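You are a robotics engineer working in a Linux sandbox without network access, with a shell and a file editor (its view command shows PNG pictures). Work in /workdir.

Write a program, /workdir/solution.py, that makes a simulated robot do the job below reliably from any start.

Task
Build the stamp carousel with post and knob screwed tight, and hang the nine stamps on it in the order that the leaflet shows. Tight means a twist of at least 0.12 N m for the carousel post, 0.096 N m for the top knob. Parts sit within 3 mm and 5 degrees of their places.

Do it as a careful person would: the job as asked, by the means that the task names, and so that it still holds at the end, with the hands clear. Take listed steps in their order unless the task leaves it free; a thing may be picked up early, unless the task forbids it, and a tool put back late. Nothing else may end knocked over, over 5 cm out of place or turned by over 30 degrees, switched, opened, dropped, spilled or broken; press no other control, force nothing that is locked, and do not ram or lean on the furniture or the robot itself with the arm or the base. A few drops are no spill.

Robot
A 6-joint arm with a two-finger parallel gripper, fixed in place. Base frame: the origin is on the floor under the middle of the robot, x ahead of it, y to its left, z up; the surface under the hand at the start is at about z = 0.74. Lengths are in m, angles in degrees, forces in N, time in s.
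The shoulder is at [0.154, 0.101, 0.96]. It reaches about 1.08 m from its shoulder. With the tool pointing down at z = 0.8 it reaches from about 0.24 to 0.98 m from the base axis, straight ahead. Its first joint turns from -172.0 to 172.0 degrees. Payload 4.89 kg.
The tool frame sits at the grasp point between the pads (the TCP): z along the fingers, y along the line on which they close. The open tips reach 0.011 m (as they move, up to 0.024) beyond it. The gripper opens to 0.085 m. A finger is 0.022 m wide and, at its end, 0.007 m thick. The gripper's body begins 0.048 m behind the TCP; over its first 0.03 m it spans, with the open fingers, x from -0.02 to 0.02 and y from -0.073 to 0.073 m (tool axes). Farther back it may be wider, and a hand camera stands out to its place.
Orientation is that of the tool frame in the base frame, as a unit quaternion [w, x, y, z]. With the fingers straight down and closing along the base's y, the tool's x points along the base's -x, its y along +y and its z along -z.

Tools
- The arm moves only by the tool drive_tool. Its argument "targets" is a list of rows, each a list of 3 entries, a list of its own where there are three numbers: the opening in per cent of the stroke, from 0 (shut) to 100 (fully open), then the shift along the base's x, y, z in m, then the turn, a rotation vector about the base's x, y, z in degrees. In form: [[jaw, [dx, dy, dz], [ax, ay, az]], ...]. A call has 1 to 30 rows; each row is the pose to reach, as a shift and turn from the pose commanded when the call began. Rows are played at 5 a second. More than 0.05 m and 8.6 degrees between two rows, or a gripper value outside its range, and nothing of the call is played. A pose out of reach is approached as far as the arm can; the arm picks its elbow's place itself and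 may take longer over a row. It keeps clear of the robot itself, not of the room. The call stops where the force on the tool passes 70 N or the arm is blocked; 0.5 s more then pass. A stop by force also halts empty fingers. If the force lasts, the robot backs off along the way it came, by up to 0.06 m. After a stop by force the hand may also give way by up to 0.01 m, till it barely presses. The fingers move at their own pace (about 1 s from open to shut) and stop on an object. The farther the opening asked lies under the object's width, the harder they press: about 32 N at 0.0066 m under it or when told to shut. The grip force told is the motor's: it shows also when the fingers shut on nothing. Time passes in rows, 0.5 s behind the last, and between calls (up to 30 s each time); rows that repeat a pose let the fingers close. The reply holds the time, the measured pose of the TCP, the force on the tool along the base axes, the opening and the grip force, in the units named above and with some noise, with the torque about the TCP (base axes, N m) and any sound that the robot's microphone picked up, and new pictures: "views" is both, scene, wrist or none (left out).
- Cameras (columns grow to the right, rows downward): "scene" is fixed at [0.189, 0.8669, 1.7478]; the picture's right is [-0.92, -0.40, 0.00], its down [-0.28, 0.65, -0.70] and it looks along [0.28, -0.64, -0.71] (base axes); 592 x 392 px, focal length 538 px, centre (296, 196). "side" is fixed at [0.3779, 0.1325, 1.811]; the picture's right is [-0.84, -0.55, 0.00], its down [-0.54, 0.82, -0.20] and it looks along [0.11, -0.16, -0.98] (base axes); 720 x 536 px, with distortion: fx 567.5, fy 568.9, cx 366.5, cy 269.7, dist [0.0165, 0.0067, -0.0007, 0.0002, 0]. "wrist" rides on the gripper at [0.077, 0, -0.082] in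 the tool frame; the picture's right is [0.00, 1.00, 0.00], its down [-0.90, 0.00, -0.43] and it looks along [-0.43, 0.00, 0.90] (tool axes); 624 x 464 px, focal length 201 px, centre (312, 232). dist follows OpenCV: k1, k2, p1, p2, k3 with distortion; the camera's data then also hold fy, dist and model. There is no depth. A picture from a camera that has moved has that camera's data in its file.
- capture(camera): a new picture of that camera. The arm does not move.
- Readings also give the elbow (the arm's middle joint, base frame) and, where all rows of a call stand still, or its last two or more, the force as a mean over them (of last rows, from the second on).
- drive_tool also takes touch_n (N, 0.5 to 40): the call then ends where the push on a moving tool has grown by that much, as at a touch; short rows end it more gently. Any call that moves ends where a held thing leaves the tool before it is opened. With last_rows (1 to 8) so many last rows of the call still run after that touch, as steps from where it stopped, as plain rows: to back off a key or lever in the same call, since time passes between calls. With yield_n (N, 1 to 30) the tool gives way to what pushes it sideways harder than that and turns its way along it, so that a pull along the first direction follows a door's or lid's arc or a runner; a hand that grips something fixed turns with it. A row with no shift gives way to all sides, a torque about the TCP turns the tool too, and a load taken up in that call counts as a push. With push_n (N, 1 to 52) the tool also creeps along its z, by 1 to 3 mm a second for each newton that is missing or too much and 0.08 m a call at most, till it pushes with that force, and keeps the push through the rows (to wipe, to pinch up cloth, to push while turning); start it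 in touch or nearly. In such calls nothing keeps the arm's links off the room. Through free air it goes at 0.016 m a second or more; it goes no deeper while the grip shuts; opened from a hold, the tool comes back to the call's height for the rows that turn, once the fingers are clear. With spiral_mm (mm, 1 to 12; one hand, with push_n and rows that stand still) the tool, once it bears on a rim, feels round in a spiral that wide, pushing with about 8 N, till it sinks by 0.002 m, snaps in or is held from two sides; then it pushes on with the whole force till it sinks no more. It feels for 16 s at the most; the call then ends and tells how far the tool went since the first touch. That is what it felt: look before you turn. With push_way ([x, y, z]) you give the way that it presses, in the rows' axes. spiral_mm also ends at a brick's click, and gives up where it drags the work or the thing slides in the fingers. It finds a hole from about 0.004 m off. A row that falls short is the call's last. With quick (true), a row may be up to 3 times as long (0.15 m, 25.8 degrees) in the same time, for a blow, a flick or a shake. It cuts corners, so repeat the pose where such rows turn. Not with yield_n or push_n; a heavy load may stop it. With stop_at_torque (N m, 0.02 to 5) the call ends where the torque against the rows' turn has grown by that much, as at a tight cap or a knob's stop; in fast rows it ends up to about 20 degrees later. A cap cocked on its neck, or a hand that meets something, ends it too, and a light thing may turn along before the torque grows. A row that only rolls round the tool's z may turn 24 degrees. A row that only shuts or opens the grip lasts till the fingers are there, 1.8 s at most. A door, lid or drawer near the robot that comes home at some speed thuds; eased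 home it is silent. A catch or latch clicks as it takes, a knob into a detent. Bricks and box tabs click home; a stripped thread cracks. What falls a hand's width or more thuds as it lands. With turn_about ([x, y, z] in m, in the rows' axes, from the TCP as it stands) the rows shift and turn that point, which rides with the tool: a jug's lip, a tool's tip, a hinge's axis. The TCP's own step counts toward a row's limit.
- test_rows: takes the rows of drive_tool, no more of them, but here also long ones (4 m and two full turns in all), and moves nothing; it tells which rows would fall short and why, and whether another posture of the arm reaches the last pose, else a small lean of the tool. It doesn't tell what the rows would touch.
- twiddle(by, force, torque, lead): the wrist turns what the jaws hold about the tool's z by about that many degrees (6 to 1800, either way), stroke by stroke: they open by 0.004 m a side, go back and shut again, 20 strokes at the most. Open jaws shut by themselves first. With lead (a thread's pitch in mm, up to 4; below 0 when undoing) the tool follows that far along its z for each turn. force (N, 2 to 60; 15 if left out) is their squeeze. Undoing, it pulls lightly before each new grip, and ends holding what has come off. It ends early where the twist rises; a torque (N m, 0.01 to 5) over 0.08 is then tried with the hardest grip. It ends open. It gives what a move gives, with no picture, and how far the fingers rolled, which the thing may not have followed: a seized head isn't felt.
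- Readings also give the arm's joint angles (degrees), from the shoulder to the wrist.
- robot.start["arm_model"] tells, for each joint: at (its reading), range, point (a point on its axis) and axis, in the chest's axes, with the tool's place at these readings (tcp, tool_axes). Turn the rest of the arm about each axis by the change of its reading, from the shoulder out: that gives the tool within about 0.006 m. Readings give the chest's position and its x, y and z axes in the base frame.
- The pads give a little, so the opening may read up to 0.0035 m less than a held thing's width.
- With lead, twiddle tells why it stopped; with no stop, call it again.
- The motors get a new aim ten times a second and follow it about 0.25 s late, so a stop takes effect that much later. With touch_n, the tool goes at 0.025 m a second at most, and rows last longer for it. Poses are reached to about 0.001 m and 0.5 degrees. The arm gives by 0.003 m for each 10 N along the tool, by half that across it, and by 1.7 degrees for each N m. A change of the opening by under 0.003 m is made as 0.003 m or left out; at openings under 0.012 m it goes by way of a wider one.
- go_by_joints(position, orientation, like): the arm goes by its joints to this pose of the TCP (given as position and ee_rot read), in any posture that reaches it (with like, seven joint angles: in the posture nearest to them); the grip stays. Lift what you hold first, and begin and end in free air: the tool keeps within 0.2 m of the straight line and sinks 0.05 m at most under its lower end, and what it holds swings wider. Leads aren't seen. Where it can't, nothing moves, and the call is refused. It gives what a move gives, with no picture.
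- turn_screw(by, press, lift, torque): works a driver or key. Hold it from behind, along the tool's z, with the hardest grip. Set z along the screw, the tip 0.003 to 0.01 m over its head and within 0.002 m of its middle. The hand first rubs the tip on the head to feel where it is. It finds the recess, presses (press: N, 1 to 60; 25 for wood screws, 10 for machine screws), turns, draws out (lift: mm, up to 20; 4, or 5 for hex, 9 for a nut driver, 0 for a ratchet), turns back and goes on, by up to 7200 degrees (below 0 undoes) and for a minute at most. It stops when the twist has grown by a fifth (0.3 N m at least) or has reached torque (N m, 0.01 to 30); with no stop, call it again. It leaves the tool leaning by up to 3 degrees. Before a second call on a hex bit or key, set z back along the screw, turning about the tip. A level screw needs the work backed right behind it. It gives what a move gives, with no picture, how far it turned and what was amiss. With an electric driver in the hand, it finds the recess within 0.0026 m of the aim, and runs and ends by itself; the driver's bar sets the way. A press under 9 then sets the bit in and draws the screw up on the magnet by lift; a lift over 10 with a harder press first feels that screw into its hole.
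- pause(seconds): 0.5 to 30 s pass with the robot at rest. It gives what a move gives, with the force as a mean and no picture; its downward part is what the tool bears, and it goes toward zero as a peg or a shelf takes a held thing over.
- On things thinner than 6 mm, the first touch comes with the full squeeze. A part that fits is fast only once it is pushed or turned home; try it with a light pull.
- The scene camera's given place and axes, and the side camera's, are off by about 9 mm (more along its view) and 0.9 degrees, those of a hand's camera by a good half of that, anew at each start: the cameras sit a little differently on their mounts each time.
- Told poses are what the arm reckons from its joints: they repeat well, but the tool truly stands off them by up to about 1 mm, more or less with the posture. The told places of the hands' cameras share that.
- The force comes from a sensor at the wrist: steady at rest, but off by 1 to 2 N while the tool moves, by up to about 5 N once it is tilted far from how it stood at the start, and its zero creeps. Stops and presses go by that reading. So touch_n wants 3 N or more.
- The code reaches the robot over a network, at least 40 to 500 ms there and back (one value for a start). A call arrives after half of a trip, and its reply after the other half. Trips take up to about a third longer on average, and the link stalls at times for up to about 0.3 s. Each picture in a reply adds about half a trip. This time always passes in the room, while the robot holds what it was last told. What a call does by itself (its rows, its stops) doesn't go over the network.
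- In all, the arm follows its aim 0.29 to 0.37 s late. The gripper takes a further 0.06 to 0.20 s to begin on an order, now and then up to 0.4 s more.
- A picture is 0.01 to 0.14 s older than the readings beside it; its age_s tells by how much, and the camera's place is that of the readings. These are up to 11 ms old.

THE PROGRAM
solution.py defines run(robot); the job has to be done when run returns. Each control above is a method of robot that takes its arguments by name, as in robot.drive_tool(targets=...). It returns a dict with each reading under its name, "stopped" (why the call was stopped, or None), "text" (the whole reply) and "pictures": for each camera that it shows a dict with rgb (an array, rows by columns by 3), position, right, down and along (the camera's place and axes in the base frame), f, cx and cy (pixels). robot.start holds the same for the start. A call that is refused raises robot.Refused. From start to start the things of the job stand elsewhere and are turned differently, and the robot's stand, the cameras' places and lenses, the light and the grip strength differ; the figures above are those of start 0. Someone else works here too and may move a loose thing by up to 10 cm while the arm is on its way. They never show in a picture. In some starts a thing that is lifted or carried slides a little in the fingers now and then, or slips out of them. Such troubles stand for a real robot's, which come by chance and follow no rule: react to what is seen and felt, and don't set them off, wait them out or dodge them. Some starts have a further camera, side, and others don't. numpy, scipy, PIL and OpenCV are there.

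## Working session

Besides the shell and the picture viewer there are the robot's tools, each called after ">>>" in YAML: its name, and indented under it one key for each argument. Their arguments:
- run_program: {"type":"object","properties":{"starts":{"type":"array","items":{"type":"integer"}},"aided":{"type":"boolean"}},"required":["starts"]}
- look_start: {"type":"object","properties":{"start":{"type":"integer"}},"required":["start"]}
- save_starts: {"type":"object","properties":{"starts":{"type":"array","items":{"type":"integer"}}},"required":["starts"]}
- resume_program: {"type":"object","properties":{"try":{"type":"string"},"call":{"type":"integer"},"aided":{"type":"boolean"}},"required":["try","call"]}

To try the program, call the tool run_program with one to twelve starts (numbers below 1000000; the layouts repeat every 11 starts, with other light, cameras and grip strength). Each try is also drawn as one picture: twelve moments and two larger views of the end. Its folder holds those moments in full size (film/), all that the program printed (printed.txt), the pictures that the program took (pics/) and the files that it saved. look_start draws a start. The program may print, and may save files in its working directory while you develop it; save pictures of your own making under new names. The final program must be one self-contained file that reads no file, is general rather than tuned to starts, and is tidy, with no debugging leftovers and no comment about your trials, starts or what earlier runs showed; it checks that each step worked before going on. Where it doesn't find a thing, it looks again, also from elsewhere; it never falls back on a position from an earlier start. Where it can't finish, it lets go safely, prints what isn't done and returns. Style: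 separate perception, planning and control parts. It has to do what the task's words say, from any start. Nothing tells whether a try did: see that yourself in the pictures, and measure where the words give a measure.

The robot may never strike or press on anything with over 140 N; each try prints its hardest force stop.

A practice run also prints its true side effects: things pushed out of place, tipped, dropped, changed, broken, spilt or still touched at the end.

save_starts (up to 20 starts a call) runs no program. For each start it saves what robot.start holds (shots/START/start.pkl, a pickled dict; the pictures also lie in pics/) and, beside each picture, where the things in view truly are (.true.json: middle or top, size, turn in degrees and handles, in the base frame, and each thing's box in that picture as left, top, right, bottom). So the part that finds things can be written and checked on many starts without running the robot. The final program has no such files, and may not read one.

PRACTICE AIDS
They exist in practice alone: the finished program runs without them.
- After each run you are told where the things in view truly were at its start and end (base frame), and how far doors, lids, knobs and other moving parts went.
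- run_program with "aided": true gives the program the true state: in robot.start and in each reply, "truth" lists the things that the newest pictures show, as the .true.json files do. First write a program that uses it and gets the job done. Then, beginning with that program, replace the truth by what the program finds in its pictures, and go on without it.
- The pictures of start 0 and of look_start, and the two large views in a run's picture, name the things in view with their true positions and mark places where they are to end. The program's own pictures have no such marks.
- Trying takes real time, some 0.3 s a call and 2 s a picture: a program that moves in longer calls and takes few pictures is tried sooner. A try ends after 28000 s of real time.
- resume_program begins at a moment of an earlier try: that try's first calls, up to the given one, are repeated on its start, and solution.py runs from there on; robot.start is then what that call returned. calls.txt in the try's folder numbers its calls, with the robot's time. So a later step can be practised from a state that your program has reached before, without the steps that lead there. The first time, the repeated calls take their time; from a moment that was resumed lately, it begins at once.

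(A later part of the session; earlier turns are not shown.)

View /workdir/runs/002_start1/pics/000_scene.png

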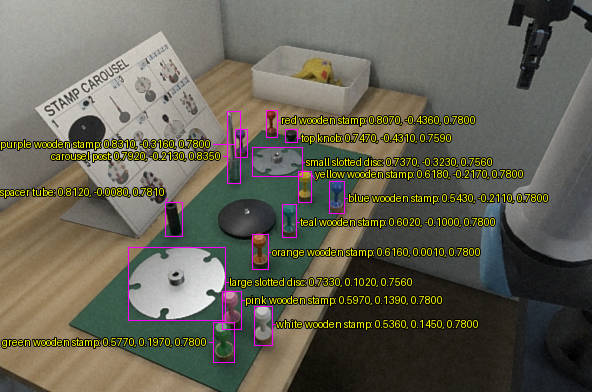

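```bash
cd /workdir; mkdir -p viz; cat > /tmp/a.py <<'E'
import pickle, json, numpy as np, cv2, glob
for s in range(20):
    d=pickle.load(open(f'shots/{s}/start.pkl','rb'))
    th={}
    for f in glob.glob(f'shots/{s}/pics/*.true.json'):
        for t in json.load(open(f))['things']: th[t['name']]=t
    print('---',s,d['position'],d['ee_rot'],d['joint angles'],d['chest position'],d['chest axes'], list(d['pictures']))
    for c,p in d['pictures'].items(): print('   ',c,p['rgb'].shape,p['f'],p.get('dist'),p['position'])
    if s<12:
      for n in sorted(th):
        t=th[n]; print('   ',n,t['centre'],t['size'],t['yaw'],t['tilt'],t['foot_top_z'])
E
python3 /tmp/a.py
```

```text
--- 0 [0.5232, -0.2496, 1.0092] [0.0, 0.0, 1.0, 0.0] [-43.1, 5.4, 0.0, 104.3, 109.6, 90.0, -43.1] [0.0, 0.0001, 0.9601] [[1.0, 0.0, 0.0], [0.0, 1.0, 0.0], [0.0, 0.0, 1.0]] ['scene', 'wrist', 'side']
    scene (392, 592, 3) 538.5 None [0.189  0.8669 1.7478]
    wrist (464, 624, 3) 200.8 None [ 0.4457 -0.2504  1.0902]
    side (536, 720, 3) 567.5 [ 0.0165  0.0067 -0.0007  0.0002  0.    ] [0.3779 0.1325 1.811 ]
    blue wooden stamp [0.44, 0.064, 0.78] [0.028, 0.028, 0.069] -35.0 0 [0.746, 0.815]
    carousel foot [0.597, 0.002, 0.761] [0.12, 0.12, 0.03] -90.0 0 [0.746, 0.776]
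    carousel post [0.692, -0.113, 0.835] [0.023, 0.022, 0.178] -90.0 0 [0.746, 0.924]
    green wooden stamp [0.494, 0.282, 0.78] [0.028, 0.028, 0.069] -44.0 0 [0.746, 0.815]
    green work board [0.587, 0.002, 0.748] [0.7, 0.31, 0.016] -90.0 0 [0.74, 0.755]
    large slotted disc [0.633, 0.202, 0.756] [0.17, 0.169, 0.02] -90.0 0 [0.746, 0.766]
    orange wooden stamp [0.497, 0.116, 0.78] [0.028, 0.028, 0.069] 59.0 0 [0.746, 0.815]
    pink wooden stamp [0.517, 0.221, 0.78] [0.028, 0.028, 0.069] 25.0 0 [0.746, 0.815]
    purple wooden stamp [0.467, -0.27, 0.78] [0.028, 0.028, 0.069] -5.0 0 [0.746, 0.815]
    red wooden stamp [0.557, -0.108, 0.78] [0.028, 0.028, 0.069] 58.0 0 [0.746, 0.815]
    small slotted disc [0.637, -0.223, 0.756] [0.12, 0.12, 0.02] -90.0 0 [0.746, 0.766]
    spacer tube [0.712, 0.092, 0.781] [0.024, 0.022, 0.07] -90.0 0 [0.746, 0.816]
    teal wooden stamp [0.499, -0.078, 0.78] [0.028, 0.028, 0.069] -98.0 0 [0.746, 0.815]
    top knob [0.653, -0.371, 0.753] [0.03, 0.03, 0.026] -159.0 66 [0.729, 0.778]
    white wooden stamp [0.435, 0.35, 0.78] [0.028, 0.028, 0.069] -32.0 0 [0.746, 0.815]
    yellow wooden stamp [0.703, -0.398, 0.753] [0.028, 0.028, 0.069] 177.0 92 [0.735, 0.772]
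--- 1 [0.2526, -0.3705, 1.0457] [0.0, 0.0, 1.0, 0.0] [-81.2, -11.7, 0.0, 114.7, 103.0, 90.0, -81.2] [0.0001, -0.0001, 0.96] [[1.0, 0.0, 0.0], [0.0, 1.0, 0.0], [0.0, 0.0, 1.0]] ['scene', 'wrist', 'side']
    scene (392, 592, 3) 477.1 None [0.3046 0.5484 1.3988]
    wrist (464, 624, 3) 200.8 None [ 0.1749 -0.3701  1.1268]
    side (536, 720, 3) 594.8 [ 0.0165  0.0067 -0.0007  0.0002  0.    ] [ 0.3813 -0.1251  1.7703]
    blue wooden stamp [0.543, -0.211, 0.78] [0.028, 0.028, 0.069] -96.0 0 [0.746, 0.815]
    carousel post [0.792, -0.213, 0.835] [0.023, 0.022, 0.178] -90.0 0 [0.746, 0.924]
    green wooden stamp [0.577, 0.197, 0.78] [0.028, 0.028, 0.069] -90.0 0 [0.746, 0.815]
    large slotted disc [0.733, 0.102, 0.756] [0.17, 0.169, 0.02] -90.0 0 [0.746, 0.766]
    orange wooden stamp [0.616, 0.001, 0.78] [0.028, 0.028, 0.069] -39.0 0 [0.746, 0.815]
    pink wooden stamp [0.597, 0.139, 0.78] [0.028, 0.028, 0.069] 31.0 0 [0.746, 0.815]
    purple wooden stamp [0.831, -0.316, 0.78] [0.028, 0.028, 0.069] 2.0 0 [0.746, 0.815]
    red wooden stamp [0.807, -0.436, 0.78] [0.028, 0.028, 0.069] 59.0 0 [0.746, 0.815]
    small slotted disc [0.737, -0.323, 0.756] [0.12, 0.12, 0.02] -90.0 0 [0.746, 0.766]
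    spacer tube [0.812, -0.008, 0.781] [0.024, 0.022, 0.07] -90.0 0 [0.746, 0.816]
    teal wooden stamp [0.602, -0.1, 0.78] [0.028, 0.028, 0.069] 74.0 0 [0.746, 0.815]
    top knob [0.747, -0.431, 0.759] [0.03, 0.03, 0.026] 116.0 0 [0.746, 0.772]
    white wooden stamp [0.536, 0.145, 0.78] [0.028, 0.028, 0.069] 61.0 0 [0.746, 0.815]
    yellow wooden stamp [0.618, -0.217, 0.78] [0.028, 0.028, 0.069] -64.0 0 [0.746, 0.815]
--- 2 [0.4959, -0.2203, 1.0166] [0.0, 0.0, 1.0, -0.001] [-42.7, -0.2, 0.0, 109.0, 108.9, 90.1, -42.7] [-0.0001, -0.0, 0.9598] [[1.0, -0.0004, 0.0], [0.0004, 1.0, 0.0], [0.0, 0.0, 1.0]] ['scene', 'wrist', 'side']
    scene (392, 592, 3) 416.8 None [0.4144 0.3776 1.5868]
    wrist (464, 624, 3) 200.8 None [ 0.4181 -0.2206  1.0977]
    side (536, 720, 3) 509.5 [ 0.0165  0.0067 -0.0007  0.0002  0.    ] [ 0.6806 -0.203   1.7132]
    blue wooden stamp [0.791, -0.271, 0.78] [0.028, 0.028, 0.069] 59.0 0 [0.746, 0.815]
    carousel foot [0.647, -0.098, 0.761] [0.12, 0.12, 0.03] -90.0 0 [0.746, 0.776]
    carousel post [0.742, -0.213, 0.835] [0.023, 0.022, 0.178] -90.0 0 [0.746, 0.924]
    green wooden stamp [0.527, 0.197, 0.78] [0.028, 0.028, 0.069] -90.0 0 [0.746, 0.815]
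    green work board [0.637, -0.098, 0.748] [0.7, 0.31, 0.016] -90.0 0 [0.74, 0.755]
    large slotted disc [0.683, 0.102, 0.756] [0.17, 0.169, 0.02] -90.0 0 [0.746, 0.766]
    orange wooden stamp [0.511, 0.013, 0.78] [0.028, 0.028, 0.069] -4.0 0 [0.746, 0.815]
    pink wooden stamp [0.517, 0.073, 0.78] [0.028, 0.028, 0.069] -160.0 0 [0.746, 0.815]
    purple wooden stamp [0.56, -0.339, 0.78] [0.028, 0.028, 0.069] 15.0 0 [0.746, 0.815]
    red wooden stamp [0.485, -0.336, 0.78] [0.028, 0.028, 0.069] 100.0 0 [0.746, 0.815]
    small slotted disc [0.687, -0.323, 0.756] [0.12, 0.12, 0.02] -90.0 0 [0.746, 0.766]
    spacer tube [0.58, -0.012, 0.781] [0.024, 0.022, 0.07] -80.0 0 [0.746, 0.816]
    teal wooden stamp [0.519, -0.215, 0.78] [0.028, 0.028, 0.069] 156.0 0 [0.746, 0.815]
    top knob [0.773, -0.098, 0.759] [0.03, 0.03, 0.026] 154.0 0 [0.746, 0.772]
    white wooden stamp [0.604, 0.243, 0.78] [0.028, 0.028, 0.069] -177.0 0 [0.746, 0.815]
    yellow wooden stamp [0.595, -0.269, 0.78] [0.028, 0.028, 0.069] -22.0 0 [0.746, 0.815]
--- 3 [0.5567, -0.022, 1.0919] [0.002, 0.0, 1.0, -0.001] [-18.1, -1.5, 0.0, 99.0, 97.7, 90.0, -18.1] [-0.0, 0.0002, 0.96] [[1.0, -0.0004, 0.0], [0.0004, 1.0, 0.0], [0.0, 0.0, 1.0]] ['scene', 'wrist', 'side']
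    scene (392, 592, 3) 538.5 None [0.0071 0.8296 1.6034]
    wrist (464, 624, 3) 200.8 None [ 0.4802 -0.0218  1.1726]
    side (536, 720, 3) 517.2 [ 0.0165  0.0067 -0.0007  0.0002  0.    ] [0.6955 0.2614 1.7901]
    blue wooden stamp [0.595, -0.17, 0.78] [0.028, 0.028, 0.069] 168.0 0 [0.746, 0.815]
    carousel foot [0.747, -0.048, 0.761] [0.12, 0.12, 0.03] -90.0 0 [0.746, 0.776]
    carousel post [0.842, -0.163, 0.835] [0.023, 0.022, 0.178] -90.0 0 [0.746, 0.924]
    green wooden stamp [0.602, 0.247, 0.78] [0.028, 0.028, 0.069] 176.0 0 [0.746, 0.815]
    green work board [0.737, -0.048, 0.748] [0.7, 0.31, 0.016] -90.0 0 [0.74, 0.755]
    large slotted disc [0.793, 0.216, 0.756] [0.17, 0.169, 0.02] -138.0 0 [0.746, 0.766]
    orange wooden stamp [0.647, 0.054, 0.78] [0.028, 0.028, 0.069] 149.0 0 [0.746, 0.815]
    pink wooden stamp [0.593, 0.145, 0.78] [0.028, 0.028, 0.069] -137.0 0 [0.746, 0.815]
    purple wooden stamp [0.732, -0.336, 0.78] [0.028, 0.028, 0.069] 155.0 0 [0.746, 0.815]
    red wooden stamp [0.885, -0.119, 0.78] [0.028, 0.028, 0.069] 111.0 0 [0.746, 0.815]
    small slotted disc [0.704, -0.216, 0.756] [0.12, 0.12, 0.02] -12.0 0 [0.746, 0.766]
    spacer tube [0.641, 0.104, 0.781] [0.024, 0.022, 0.07] -158.0 0 [0.746, 0.816]
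    teal wooden stamp [0.6, -0.291, 0.78] [0.028, 0.028, 0.069] -134.0 0 [0.746, 0.815]
    top knob [0.881, -0.32, 0.759] [0.03, 0.03, 0.026] 14.0 0 [0.746, 0.772]
    white wooden stamp [0.6, 0.295, 0.78] [0.028, 0.028, 0.069] 92.0 0 [0.746, 0.815]
    yellow wooden stamp [0.65, -0.115, 0.78] [0.028, 0.028, 0.069] 109.0 0 [0.746, 0.815]
--- 4 [0.3636, -0.233, 1.0287] [0.0, 0.001, 1.0, 0.0] [-58.0, -16.6, 0.0, 120.8, 104.2, 90.0, -57.9] [-0.0, 0.0001, 0.96] [[1.0, 0.0, 0.0], [0.0, 1.0, 0.0], [0.0, 0.0, 1.0]] ['scene', 'wrist', 'side']
    scene (392, 592, 3) 450.3 None [0.308  0.6858 1.4804]
    wrist (464, 624, 3) 200.8 None [ 0.2856 -0.2327  1.11  ]
    side (536, 720, 3) 683.1 [ 0.0165  0.0067 -0.0007  0.0002  0.    ] [ 0.2767 -0.0531  1.7736]
    blue wooden stamp [0.759, 0.088, 0.78] [0.028, 0.028, 0.069] -79.0 0 [0.746, 0.815]
    carousel post [0.742, -0.063, 0.835] [0.023, 0.022, 0.178] -90.0 0 [0.746, 0.924]
    green wooden stamp [0.527, 0.347, 0.78] [0.028, 0.028, 0.069] -90.0 0 [0.746, 0.815]
    large slotted disc [0.683, 0.252, 0.756] [0.17, 0.169, 0.02] -90.0 0 [0.746, 0.766]
    orange wooden stamp [0.537, 0.217, 0.78] [0.028, 0.028, 0.069] -90.0 0 [0.746, 0.815]
    pink wooden stamp [0.515, 0.128, 0.78] [0.028, 0.028, 0.069] 33.0 0 [0.746, 0.815]
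    purple wooden stamp [0.523, -0.291, 0.78] [0.028, 0.028, 0.069] -137.0 0 [0.746, 0.815]
    red wooden stamp [0.486, -0.06, 0.78] [0.028, 0.028, 0.069] -114.0 0 [0.746, 0.815]
    small slotted disc [0.648, -0.271, 0.756] [0.12, 0.12, 0.02] -60.0 0 [0.746, 0.766]
    spacer tube [0.523, 0.273, 0.781] [0.024, 0.022, 0.07] -42.0 0 [0.746, 0.816]
    teal wooden stamp [0.493, 0.037, 0.78] [0.028, 0.028, 0.069] -169.0 0 [0.746, 0.815]
    top knob [0.781, -0.32, 0.753] [0.03, 0.03, 0.026] 66.0 66 [0.732, 0.775]
    white wooden stamp [0.622, 0.393, 0.78] [0.028, 0.028, 0.069] 165.0 0 [0.746, 0.815]
    yellow wooden stamp [0.57, -0.045, 0.78] [0.028, 0.028, 0.069] -117.0 0 [0.746, 0.815]
--- 5 [0.5519, 0.3143, 0.9872] [0.001, -0.001, 1.0, 0.0] [19.3, 14.0, 0.0, 97.4, 111.5, 90.1, 19.2] [-0.0001, 0.0002, 0.9599] [[1.0, 0.0, 0.0], [0.0, 1.0, 0.0], [0.0, 0.0, 1.0]] ['scene', 'wrist', 'side']
    scene (392, 592, 3) 405.1 None [ 0.2238 -0.6029  1.5789]
    wrist (464, 624, 3) 200.8 None [0.4755 0.3145 1.0685]
    side (536, 720, 3) 496.7 [ 0.0165  0.0067 -0.0007  0.0002  0.    ] [0.6533 0.0857 1.7904]
    blue wooden stamp [0.545, 0.001, 0.78] [0.028, 0.028, 0.069] 26.0 0 [0.746, 0.815]
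    carousel foot [0.647, -0.048, 0.761] [0.12, 0.12, 0.03] -90.0 0 [0.746, 0.776]
    carousel post [0.742, -0.163, 0.835] [0.023, 0.022, 0.178] -90.0 0 [0.746, 0.924]
    green wooden stamp [0.563, 0.266, 0.78] [0.028, 0.028, 0.069] 167.0 0 [0.746, 0.815]
    green work board [0.637, -0.048, 0.748] [0.7, 0.31, 0.016] -90.0 0 [0.74, 0.755]
    large slotted disc [0.683, 0.152, 0.756] [0.17, 0.169, 0.02] -90.0 0 [0.746, 0.766]
    orange wooden stamp [0.524, 0.156, 0.78] [0.028, 0.028, 0.069] -94.0 0 [0.746, 0.815]
    pink wooden stamp [0.552, 0.066, 0.78] [0.028, 0.028, 0.069] 52.0 0 [0.746, 0.815]
    purple wooden stamp [0.784, -0.31, 0.78] [0.028, 0.028, 0.069] -105.0 0 [0.746, 0.815]
    red wooden stamp [0.487, -0.226, 0.78] [0.028, 0.028, 0.069] -72.0 0 [0.746, 0.815]
    small slotted disc [0.524, -0.39, 0.756] [0.12, 0.12, 0.02] 46.0 0 [0.746, 0.766]
    spacer tube [0.494, 0.1, 0.781] [0.024, 0.022, 0.07] -139.0 0 [0.746, 0.816]
    teal wooden stamp [0.772, -0.116, 0.78] [0.028, 0.028, 0.069] -92.0 0 [0.746, 0.815]
    top knob [0.543, -0.167, 0.759] [0.03, 0.03, 0.026] 90.0 0 [0.746, 0.772]
    white wooden stamp [0.695, 0.29, 0.78] [0.028, 0.028, 0.069] -65.0 0 [0.746, 0.815]
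    yellow wooden stamp [0.664, -0.45, 0.753] [0.028, 0.028, 0.069] 11.0 91 [0.735, 0.771]
--- 6 [0.3963, -0.1764, 0.9929] [-0.001, 0.0, 1.0, -0.001] [-48.2, -15.3, 0.0, 125.4, 110.1, 90.2, -48.2] [0.0, 0.0001, 0.96] [[1.0, -0.0004, 0.0], [0.0004, 1.0, 0.0], [0.0, 0.0, 1.0]] ['scene', 'wrist', 'side']
    scene (392, 592, 3) 538.5 None [0.126  0.5794 1.8708]
    wrist (464, 624, 3) 200.8 None [ 0.3196 -0.177   1.0742]
    side (536, 720, 3) 553.0 [ 0.0165  0.0067 -0.0007  0.0002  0.    ] [ 0.4826 -0.0232  1.8172]
    blue wooden stamp [0.658, -0.257, 0.78] [0.028, 0.028, 0.069] 59.0 0 [0.746, 0.815]
    carousel foot [0.747, -0.048, 0.761] [0.12, 0.12, 0.03] -90.0 0 [0.746, 0.776]
    carousel post [0.842, -0.163, 0.835] [0.023, 0.022, 0.178] -90.0 0 [0.746, 0.924]
    green wooden stamp [0.818, 0.06, 0.78] [0.028, 0.028, 0.069] -114.0 0 [0.746, 0.815]
    green work board [0.737, -0.048, 0.748] [0.7, 0.31, 0.016] -90.0 0 [0.74, 0.755]
    large slotted disc [0.817, 0.189, 0.756] [0.17, 0.169, 0.02] -4.0 0 [0.746, 0.766]
    orange wooden stamp [0.61, 0.172, 0.78] [0.028, 0.028, 0.069] 22.0 0 [0.746, 0.815]
    pink wooden stamp [0.658, 0.198, 0.78] [0.028, 0.028, 0.069] -2.0 0 [0.746, 0.815]
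    purple wooden stamp [0.586, -0.334, 0.78] [0.028, 0.028, 0.069] 71.0 0 [0.746, 0.815]
    red wooden stamp [0.662, -0.151, 0.78] [0.028, 0.028, 0.069] -149.0 0 [0.746, 0.815]
    small slotted disc [0.787, -0.273, 0.756] [0.12, 0.12, 0.02] -90.0 0 [0.746, 0.766]
    spacer tube [0.862, 0.042, 0.781] [0.024, 0.022, 0.07] -90.0 0 [0.746, 0.816]
    teal wooden stamp [0.65, -0.01, 0.78] [0.028, 0.028, 0.069] -158.0 0 [0.746, 0.815]
    top knob [0.874, -0.393, 0.759] [0.03, 0.03, 0.026] -145.0 0 [0.746, 0.772]
    white wooden stamp [0.695, 0.27, 0.78] [0.028, 0.028, 0.069] -90.0 0 [0.746, 0.815]
    yellow wooden stamp [0.862, -0.11, 0.78] [0.028, 0.028, 0.069] -37.0 0 [0.746, 0.815]
--- 7 [0.4285, -0.4279, 1.0424] [0.0, 0.0, 1.0, 0.0] [-62.9, 9.3, 0.0, 94.8, 104.1, 90.1, -62.9] [0.0, 0.0, 0.96] [[1.0, 0.0, 0.0], [0.0, 1.0, 0.0], [0.0, 0.0, 1.0]] ['scene', 'wrist', 'side']
    scene (392, 592, 3) 439.1 None [0.4573 0.5221 1.7098]
    wrist (464, 624, 3) 200.8 None [ 0.3519 -0.4284  1.1236]
    side (536, 720, 3) 686.2 [ 0.0165  0.0067 -0.0007  0.0002  0.    ] [ 0.455  -0.0545  1.8692]
    blue wooden stamp [0.72, -0.352, 0.753] [0.028, 0.028, 0.069] -177.0 91 [0.735, 0.771]
    carousel post [0.842, -0.063, 0.835] [0.023, 0.022, 0.178] -90.0 0 [0.746, 0.924]
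    green wooden stamp [0.627, 0.347, 0.78] [0.028, 0.028, 0.069] -90.0 0 [0.746, 0.815]
    large slotted disc [0.788, 0.31, 0.756] [0.17, 0.169, 0.02] -71.0 0 [0.746, 0.766]
    orange wooden stamp [0.597, 0.202, 0.78] [0.028, 0.028, 0.069] -35.0 0 [0.746, 0.815]
    pink wooden stamp [0.631, 0.269, 0.78] [0.028, 0.028, 0.069] -114.0 0 [0.746, 0.815]
    purple wooden stamp [0.656, -0.342, 0.753] [0.028, 0.028, 0.069] -2.0 91 [0.735, 0.771]
    red wooden stamp [0.836, -0.349, 0.753] [0.028, 0.028, 0.069] -170.0 91 [0.735, 0.771]
    small slotted disc [0.749, -0.201, 0.756] [0.12, 0.12, 0.02] -6.0 0 [0.746, 0.766]
    spacer tube [0.854, 0.139, 0.781] [0.024, 0.022, 0.07] -171.0 0 [0.746, 0.816]
    teal wooden stamp [0.619, 0.045, 0.78] [0.028, 0.028, 0.069] -98.0 0 [0.746, 0.815]
    top knob [0.867, 0.03, 0.759] [0.03, 0.03, 0.026] -21.0 0 [0.746, 0.772]
    white wooden stamp [0.625, 0.111, 0.78] [0.028, 0.028, 0.069] 32.0 0 [0.746, 0.815]
    yellow wooden stamp [0.632, -0.086, 0.78] [0.028, 0.028, 0.069] 116.0 0 [0.746, 0.815]
--- 8 [0.4426, -0.3222, 1.0113] [0.0, 0.001, 1.0, 0.0] [-55.6, 1.7, 0.0, 107.9, 109.6, 90.0, -55.6] [0.0, 0.0, 0.96] [[1.0, 0.0, 0.0], [0.0, 1.0, 0.0], [0.0, 0.0, 1.0]] ['scene', 'wrist', 'side']
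    scene (392, 592, 3) 536.4 None [0.2016 0.4246 1.6042]
    wrist (464, 624, 3) 200.8 None [ 0.3656 -0.3222  1.0918]
    side (536, 720, 3) 647.8 [ 0.0165  0.0067 -0.0007  0.0002  0.    ] [ 0.4891 -0.386   1.7888]
    blue wooden stamp [0.597, -0.002, 0.78] [0.028, 0.028, 0.069] -146.0 0 [0.746, 0.815]
    carousel post [0.842, -0.163, 0.835] [0.023, 0.022, 0.178] -90.0 0 [0.746, 0.924]
    green wooden stamp [0.657, 0.079, 0.78] [0.028, 0.028, 0.069] 104.0 0 [0.746, 0.815]
    large slotted disc [0.783, 0.152, 0.756] [0.17, 0.169, 0.02] -90.0 0 [0.746, 0.766]
    orange wooden stamp [0.608, 0.051, 0.78] [0.028, 0.028, 0.069] -60.0 0 [0.746, 0.815]
    pink wooden stamp [0.663, 0.132, 0.78] [0.028, 0.028, 0.069] 73.0 0 [0.746, 0.815]
    purple wooden stamp [0.844, -0.451, 0.753] [0.028, 0.028, 0.069] 6.0 91 [0.735, 0.771]
    red wooden stamp [0.591, -0.169, 0.78] [0.028, 0.028, 0.069] 169.0 0 [0.746, 0.815]
    small slotted disc [0.787, -0.273, 0.756] [0.12, 0.12, 0.02] -90.0 0 [0.746, 0.766]
    spacer tube [0.862, 0.042, 0.781] [0.024, 0.022, 0.07] -90.0 0 [0.746, 0.816]
    teal wooden stamp [0.885, -0.179, 0.78] [0.028, 0.028, 0.069] -29.0 0 [0.746, 0.815]
    top knob [0.639, -0.378, 0.759] [0.03, 0.03, 0.026] 106.0 0 [0.746, 0.772]
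    white wooden stamp [0.81, 0.354, 0.753] [0.028, 0.028, 0.069] -179.0 92 [0.734, 0.773]
    yellow wooden stamp [0.679, -0.184, 0.78] [0.028, 0.028, 0.069] 149.0 0 [0.746, 0.815]
--- 9 [0.5358, -0.1553, 1.0589] [0.0, 0.0, 1.0, 0.0] [-33.6, -0.1, 0.0, 102.4, 102.4, 90.0, -33.6] [0.0001, -0.0, 0.9598] [[1.0, 0.0, 0.0], [0.0, 1.0, 0.0], [0.0, 0.0, 1.0]] ['scene', 'wrist', 'side']
    scene (392, 592, 3) 501.5 None [0.2104 0.5492 1.4733]
    wrist (464, 624, 3) 200.8 None [ 0.4578 -0.1554  1.1399]
    side (536, 720, 3) 621.1 [ 0.0165  0.0067 -0.0007  0.0002  0.    ] [0.5062 0.043  1.8183]
    blue wooden stamp [0.871, -0.008, 0.78] [0.028, 0.028, 0.069] -2.0 0 [0.746, 0.815]
    carousel foot [0.747, -0.048, 0.761] [0.12, 0.12, 0.03] -90.0 0 [0.746, 0.776]
    carousel post [0.842, -0.163, 0.835] [0.023, 0.022, 0.178] -90.0 0 [0.746, 0.924]
    green wooden stamp [0.627, 0.247, 0.78] [0.028, 0.028, 0.069] -90.0 0 [0.746, 0.815]
    green work board [0.737, -0.048, 0.748] [0.7, 0.31, 0.016] -90.0 0 [0.74, 0.755]
    large slotted disc [0.783, 0.152, 0.756] [0.17, 0.169, 0.02] -90.0 0 [0.746, 0.766]
    orange wooden stamp [0.638, 0.042, 0.78] [0.028, 0.028, 0.069] -41.0 0 [0.746, 0.815]
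    pink wooden stamp [0.612, 0.142, 0.78] [0.028, 0.028, 0.069] 169.0 0 [0.746, 0.815]
    purple wooden stamp [0.69, -0.243, 0.78] [0.028, 0.028, 0.069] -85.0 0 [0.746, 0.815]
    red wooden stamp [0.632, -0.084, 0.78] [0.028, 0.028, 0.069] -39.0 0 [0.746, 0.815]
    small slotted disc [0.834, -0.259, 0.756] [0.12, 0.12, 0.02] 1.0 0 [0.746, 0.766]
    spacer tube [0.862, 0.042, 0.781] [0.024, 0.022, 0.07] -90.0 0 [0.746, 0.816]
    teal wooden stamp [0.588, 0.093, 0.78] [0.028, 0.028, 0.069] 83.0 0 [0.746, 0.815]
    top knob [0.889, -0.384, 0.759] [0.03, 0.03, 0.026] 106.0 0 [0.746, 0.772]
    white wooden stamp [0.669, 0.346, 0.753] [0.028, 0.028, 0.069] 3.0 91 [0.735, 0.771]
    yellow wooden stamp [0.679, -0.337, 0.78] [0.028, 0.028, 0.069] -101.0 0 [0.746, 0.815]
--- 10 [0.3476, -0.3031, 0.9875] [0.0, 0.0, 1.0, 0.0] [-65.2, -9.0, 0.0, 121.5, 112.5, 90.0, -65.2] [-0.0002, -0.0001, 0.9601] [[1.0, 0.0, 0.0], [0.0, 1.0, 0.0], [0.0, 0.0, 1.0]] ['scene', 'wrist', 'side']
    scene (392, 592, 3) 538.5 None [ 0.3803 -0.612   1.5833]
    wrist (464, 624, 3) 200.8 None [ 0.2703 -0.3028  1.0687]
    side (536, 720, 3) 527.4 [ 0.0165  0.0067 -0.0007  0.0002  0.    ] [0.4449 0.1026 1.7513]
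    blue wooden stamp [0.908, -0.433, 0.78] [0.028, 0.028, 0.069] -84.0 0 [0.746, 0.815]
    carousel post [0.892, -0.213, 0.835] [0.023, 0.022, 0.178] -90.0 0 [0.746, 0.924]
    green wooden stamp [0.649, 0.216, 0.78] [0.028, 0.028, 0.069] -115.0 0 [0.746, 0.815]
    large slotted disc [0.833, 0.102, 0.756] [0.17, 0.169, 0.02] -90.0 0 [0.746, 0.766]
    orange wooden stamp [0.712, 0.029, 0.78] [0.028, 0.028, 0.069] -146.0 0 [0.746, 0.815]
    pink wooden stamp [0.668, 0.15, 0.78] [0.028, 0.028, 0.069] -36.0 0 [0.746, 0.815]
    purple wooden stamp [0.688, -0.231, 0.78] [0.028, 0.028, 0.069] -84.0 0 [0.746, 0.815]
    red wooden stamp [0.92, -0.287, 0.78] [0.028, 0.028, 0.069] -24.0 0 [0.746, 0.815]
    small slotted disc [0.784, -0.268, 0.756] [0.12, 0.12, 0.02] -6.0 0 [0.746, 0.766]
    spacer tube [0.912, -0.008, 0.781] [0.024, 0.022, 0.07] -90.0 0 [0.746, 0.816]
    teal wooden stamp [0.672, -0.177, 0.78] [0.028, 0.028, 0.069] -163.0 0 [0.746, 0.815]
    top knob [0.935, -0.366, 0.759] [0.03, 0.03, 0.026] -79.0 0 [0.746, 0.772]
    white wooden stamp [0.741, 0.234, 0.78] [0.028, 0.028, 0.069] 24.0 0 [0.746, 0.815]
    yellow wooden stamp [0.659, -0.301, 0.78] [0.028, 0.028, 0.069] 99.0 0 [0.746, 0.815]
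--- 11 [0.4433, -0.1802, 1.0174] [0.001, -0.001, 1.0, -0.003] [-43.5, -9.8, 0.0, 117.6, 108.1, 90.1, -43.6] [0.0002, 0.0001, 0.9598] [[1.0, -0.0004, 0.0], [0.0004, 1.0, 0.0], [0.0, 0.0, 1.0]] ['scene', 'wrist', 'side']
    scene (392, 592, 3) 455.9 None [0.2907 0.4802 1.6452]
    wrist (464, 624, 3) 200.8 None [ 0.3662 -0.1792  1.0984]
    side (536, 720, 3) 728.7 [ 0.0165  0.0067 -0.0007  0.0002  0.    ] [ 0.1926 -0.2033  2.1338]
    blue wooden stamp [0.44, 0.064, 0.78] [0.028, 0.028, 0.069] -36.0 0 [0.746, 0.815]
    carousel foot [0.597, 0.002, 0.761] [0.12, 0.12, 0.03] -90.0 0 [0.746, 0.776]
    carousel post [0.692, -0.113, 0.835] [0.023, 0.022, 0.178] -90.0 0 [0.746, 0.924]
    green wooden stamp [0.494, 0.282, 0.78] [0.028, 0.028, 0.069] -44.0 0 [0.746, 0.815]
    green work board [0.587, 0.002, 0.748] [0.7, 0.31, 0.016] -90.0 0 [0.74, 0.755]
    large slotted disc [0.633, 0.202, 0.756] [0.17, 0.169, 0.02] -90.0 0 [0.746, 0.766]
    orange wooden stamp [0.497, 0.116, 0.78] [0.028, 0.028, 0.069] 59.0 0 [0.746, 0.815]
    pink wooden stamp [0.517, 0.221, 0.78] [0.028, 0.028, 0.069] 25.0 0 [0.746, 0.815]
    purple wooden stamp [0.467, -0.27, 0.78] [0.028, 0.028, 0.069] -5.0 0 [0.746, 0.815]
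    red wooden stamp [0.557, -0.108, 0.78] [0.028, 0.028, 0.069] 58.0 0 [0.746, 0.815]
    small slotted disc [0.637, -0.223, 0.756] [0.12, 0.12, 0.02] -90.0 0 [0.746, 0.766]
    spacer tube [0.712, 0.092, 0.781] [0.024, 0.022, 0.07] -90.0 0 [0.746, 0.816]
    teal wooden stamp [0.499, -0.078, 0.78] [0.028, 0.028, 0.069] -98.0 0 [0.746, 0.815]
    top knob [0.653, -0.371, 0.753] [0.03, 0.03, 0.026] -159.0 66 [0.729, 0.778]
    white wooden stamp [0.435, 0.35, 0.78] [0.028, 0.028, 0.069] -32.0 0 [0.746, 0.815]
    yellow wooden stamp [0.703, -0.398, 0.753] [0.028, 0.028, 0.069] 177.0 92 [0.735, 0.772]
--- 12 [0.376, -0.3768, 1.0952] [0.0, 0.0, 1.0, 0.0] [-65.9, -2.2, 0.0, 99.1, 97.0, 90.0, -65.9] [-0.0001, 0.0001, 0.9598] [[1.0, 0.0, 0.0], [0.0, 1.0, 0.0], [0.0, 0.0, 1.0]] ['scene', 'wrist', 'side']
    scene (392, 592, 3) 440.6 None [0.3524 0.4667 1.4934]
    wrist (464, 624, 3) 200.8 None [ 0.2994 -0.3777  1.1761]
    side (536, 720, 3) 601.9 [ 0.0165  0.0067 -0.0007  0.0002  0.    ] [ 0.3022 -0.1204  1.7284]
--- 13 [0.6317, -0.1098, 1.0522] [0.0, 0.0, 1.0, 0.0] [-24.2, 11.3, 0.0, 90.8, 102.1, 90.0, -24.1] [0.0001, -0.0, 0.9599] [[1.0, 0.0, 0.0], [0.0, 1.0, 0.0], [0.0, 0.0, 1.0]] ['scene', 'wrist', 'side']
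    scene (392, 592, 3) 418.0 None [0.4919 0.4164 1.5726]
    wrist (464, 624, 3) 200.8 None [ 0.5558 -0.1093  1.1331]
    side (536, 720, 3) 715.2 [ 0.0165  0.0067 -0.0007  0.0002  0.    ] [ 0.6963 -0.0239  2.0761]
--- 14 [0.5552, -0.3077, 1.0767] [0.0, 0.0, 1.0, 0.0] [-45.1, 10.8, 0.0, 87.8, 98.6, 90.0, -45.1] [0.0001, 0.0001, 0.9599] [[1.0, 0.0, 0.0], [0.0, 1.0, 0.0], [0.0, 0.0, 1.0]] ['scene', 'wrist', 'side']
    scene (392, 592, 3) 506.2 None [0.2945 0.6965 1.3671]
    wrist (464, 624, 3) 200.8 None [ 0.478  -0.3069  1.1577]
    side (536, 720, 3) 577.8 [ 0.0165  0.0067 -0.0007  0.0002  0.    ] [ 0.5032 -0.1244  1.8138]
--- 15 [0.4118, -0.1983, 1.0782] [-0.001, 0.0, 1.0, -0.001] [-48.7, -14.7, 0.0, 112.1, 97.5, 90.1, -48.7] [-0.0, -0.0002, 0.96] [[1.0, -0.0004, 0.0], [0.0004, 1.0, 0.0], [0.0, 0.0, 1.0]] ['scene', 'wrist', 'side']
    scene (392, 592, 3) 538.5 None [0.0758 0.5369 1.4874]
    wrist (464, 624, 3) 200.8 None [ 0.3343 -0.1981  1.1594]
    side (536, 720, 3) 652.4 [ 0.0165  0.0067 -0.0007  0.0002  0.    ] [0.3826 0.0101 1.8043]
--- 16 [0.4431, 0.1869, 1.0757] [0.0, 0.001, 1.0, 0.0] [7.7, -11.2, 0.0, 109.9, 98.7, 90.0, 7.8] [0.0002, 0.0001, 0.96] [[1.0, 0.0, 0.0], [0.0, 1.0, 0.0], [0.0, 0.0, 1.0]] ['scene', 'wrist', 'side']
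    scene (392, 592, 3) 401.8 None [ 0.3397 -0.5725  1.6492]
    wrist (464, 624, 3) 200.8 None [0.3655 0.1874 1.1568]
    side (536, 720, 3) 504.7 [ 0.0165  0.0067 -0.0007  0.0002  0.    ] [ 0.6137 -0.0531  1.8137]
--- 17 [0.5262, 0.143, 1.0547] [0.0, 0.001, 1.0, 0.001] [1.1, -1.8, 0.0, 104.8, 103.0, 89.9, 1.1] [-0.0001, -0.0, 0.9601] [[1.0, -0.0004, 0.0], [0.0004, 1.0, 0.0], [0.0, 0.0, 1.0]] ['scene', 'wrist', 'side']
    scene (392, 592, 3) 505.7 None [ 0.4192 -0.6113  1.6124]
    wrist (464, 624, 3) 200.8 None [0.4491 0.1437 1.1356]
    side (536, 720, 3) 600.8 [ 0.0165  0.0067 -0.0007  0.0002  0.    ] [0.5292 0.22   1.7787]
--- 18 [0.3859, -0.2211, 1.0411] [0.001, 0.0, 1.0, 0.001] [-54.1, -15.3, 0.0, 118.1, 102.8, 89.9, -54.1] [-0.0001, 0.0, 0.9599] [[1.0, 0.0, 0.0], [0.0, 1.0, 0.0], [0.0, 0.0, 1.0]] ['scene', 'wrist', 'side']
    scene (392, 592, 3) 538.5 None [0.2186 0.7052 1.9392]
    wrist (464, 624, 3) 200.8 None [ 0.3098 -0.2213  1.122 ]
    side (536, 720, 3) 540.8 [ 0.0165  0.0067 -0.0007  0.0002  0.    ] [ 0.4639 -0.1908  1.8331]
--- 19 [0.5573, 0.1813, 1.053] [0.0, 0.001, 1.0, 0.001] [5.4, 4.1, 0.0, 99.0, 103.2, 89.9, 5.4] [-0.0001, 0.0001, 0.96] [[1.0, -0.0004, 0.0], [0.0004, 1.0, 0.0], [0.0, 0.0, 1.0]] ['scene', 'wrist', 'side']
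    scene (392, 592, 3) 506.6 None [ 0.3302 -0.6109  1.6086]
    wrist (464, 624, 3) 200.8 None [0.4799 0.1815 1.1339]
    side (536, 720, 3) 710.8 [ 0.0165  0.0067 -0.0007  0.0002  0.    ] [ 0.4647 -0.0612  1.8481]
```

```bash
cd /workdir; cat > /tmp/a.py <<'E'
import pickle, json, numpy as np, cv2, glob
from PIL import Image
ims=[]
for s in range(12):
    d=pickle.load(open(f'shots/{s}/start.pkl','rb'))
    ims.append(d['pictures']['side']['rgb'])
for k in range(3):
    m=np.vstack([np.hstack(ims[4*k:4*k+2]),np.hstack(ims[4*k+2:4*k+4])])
    Image.fromarray(m).save(f'viz/side{k}.png')
d=pickle.load(open(f'shots/0/start.pkl','rb'))
Image.fromarray(d['pictures']['side']['rgb'][0:280,0:320]).resize((1280,1120),Image.LANCZOS).save('viz/leaf0.png')
E
python3 /tmp/a.py
```

```text
(no output)
```

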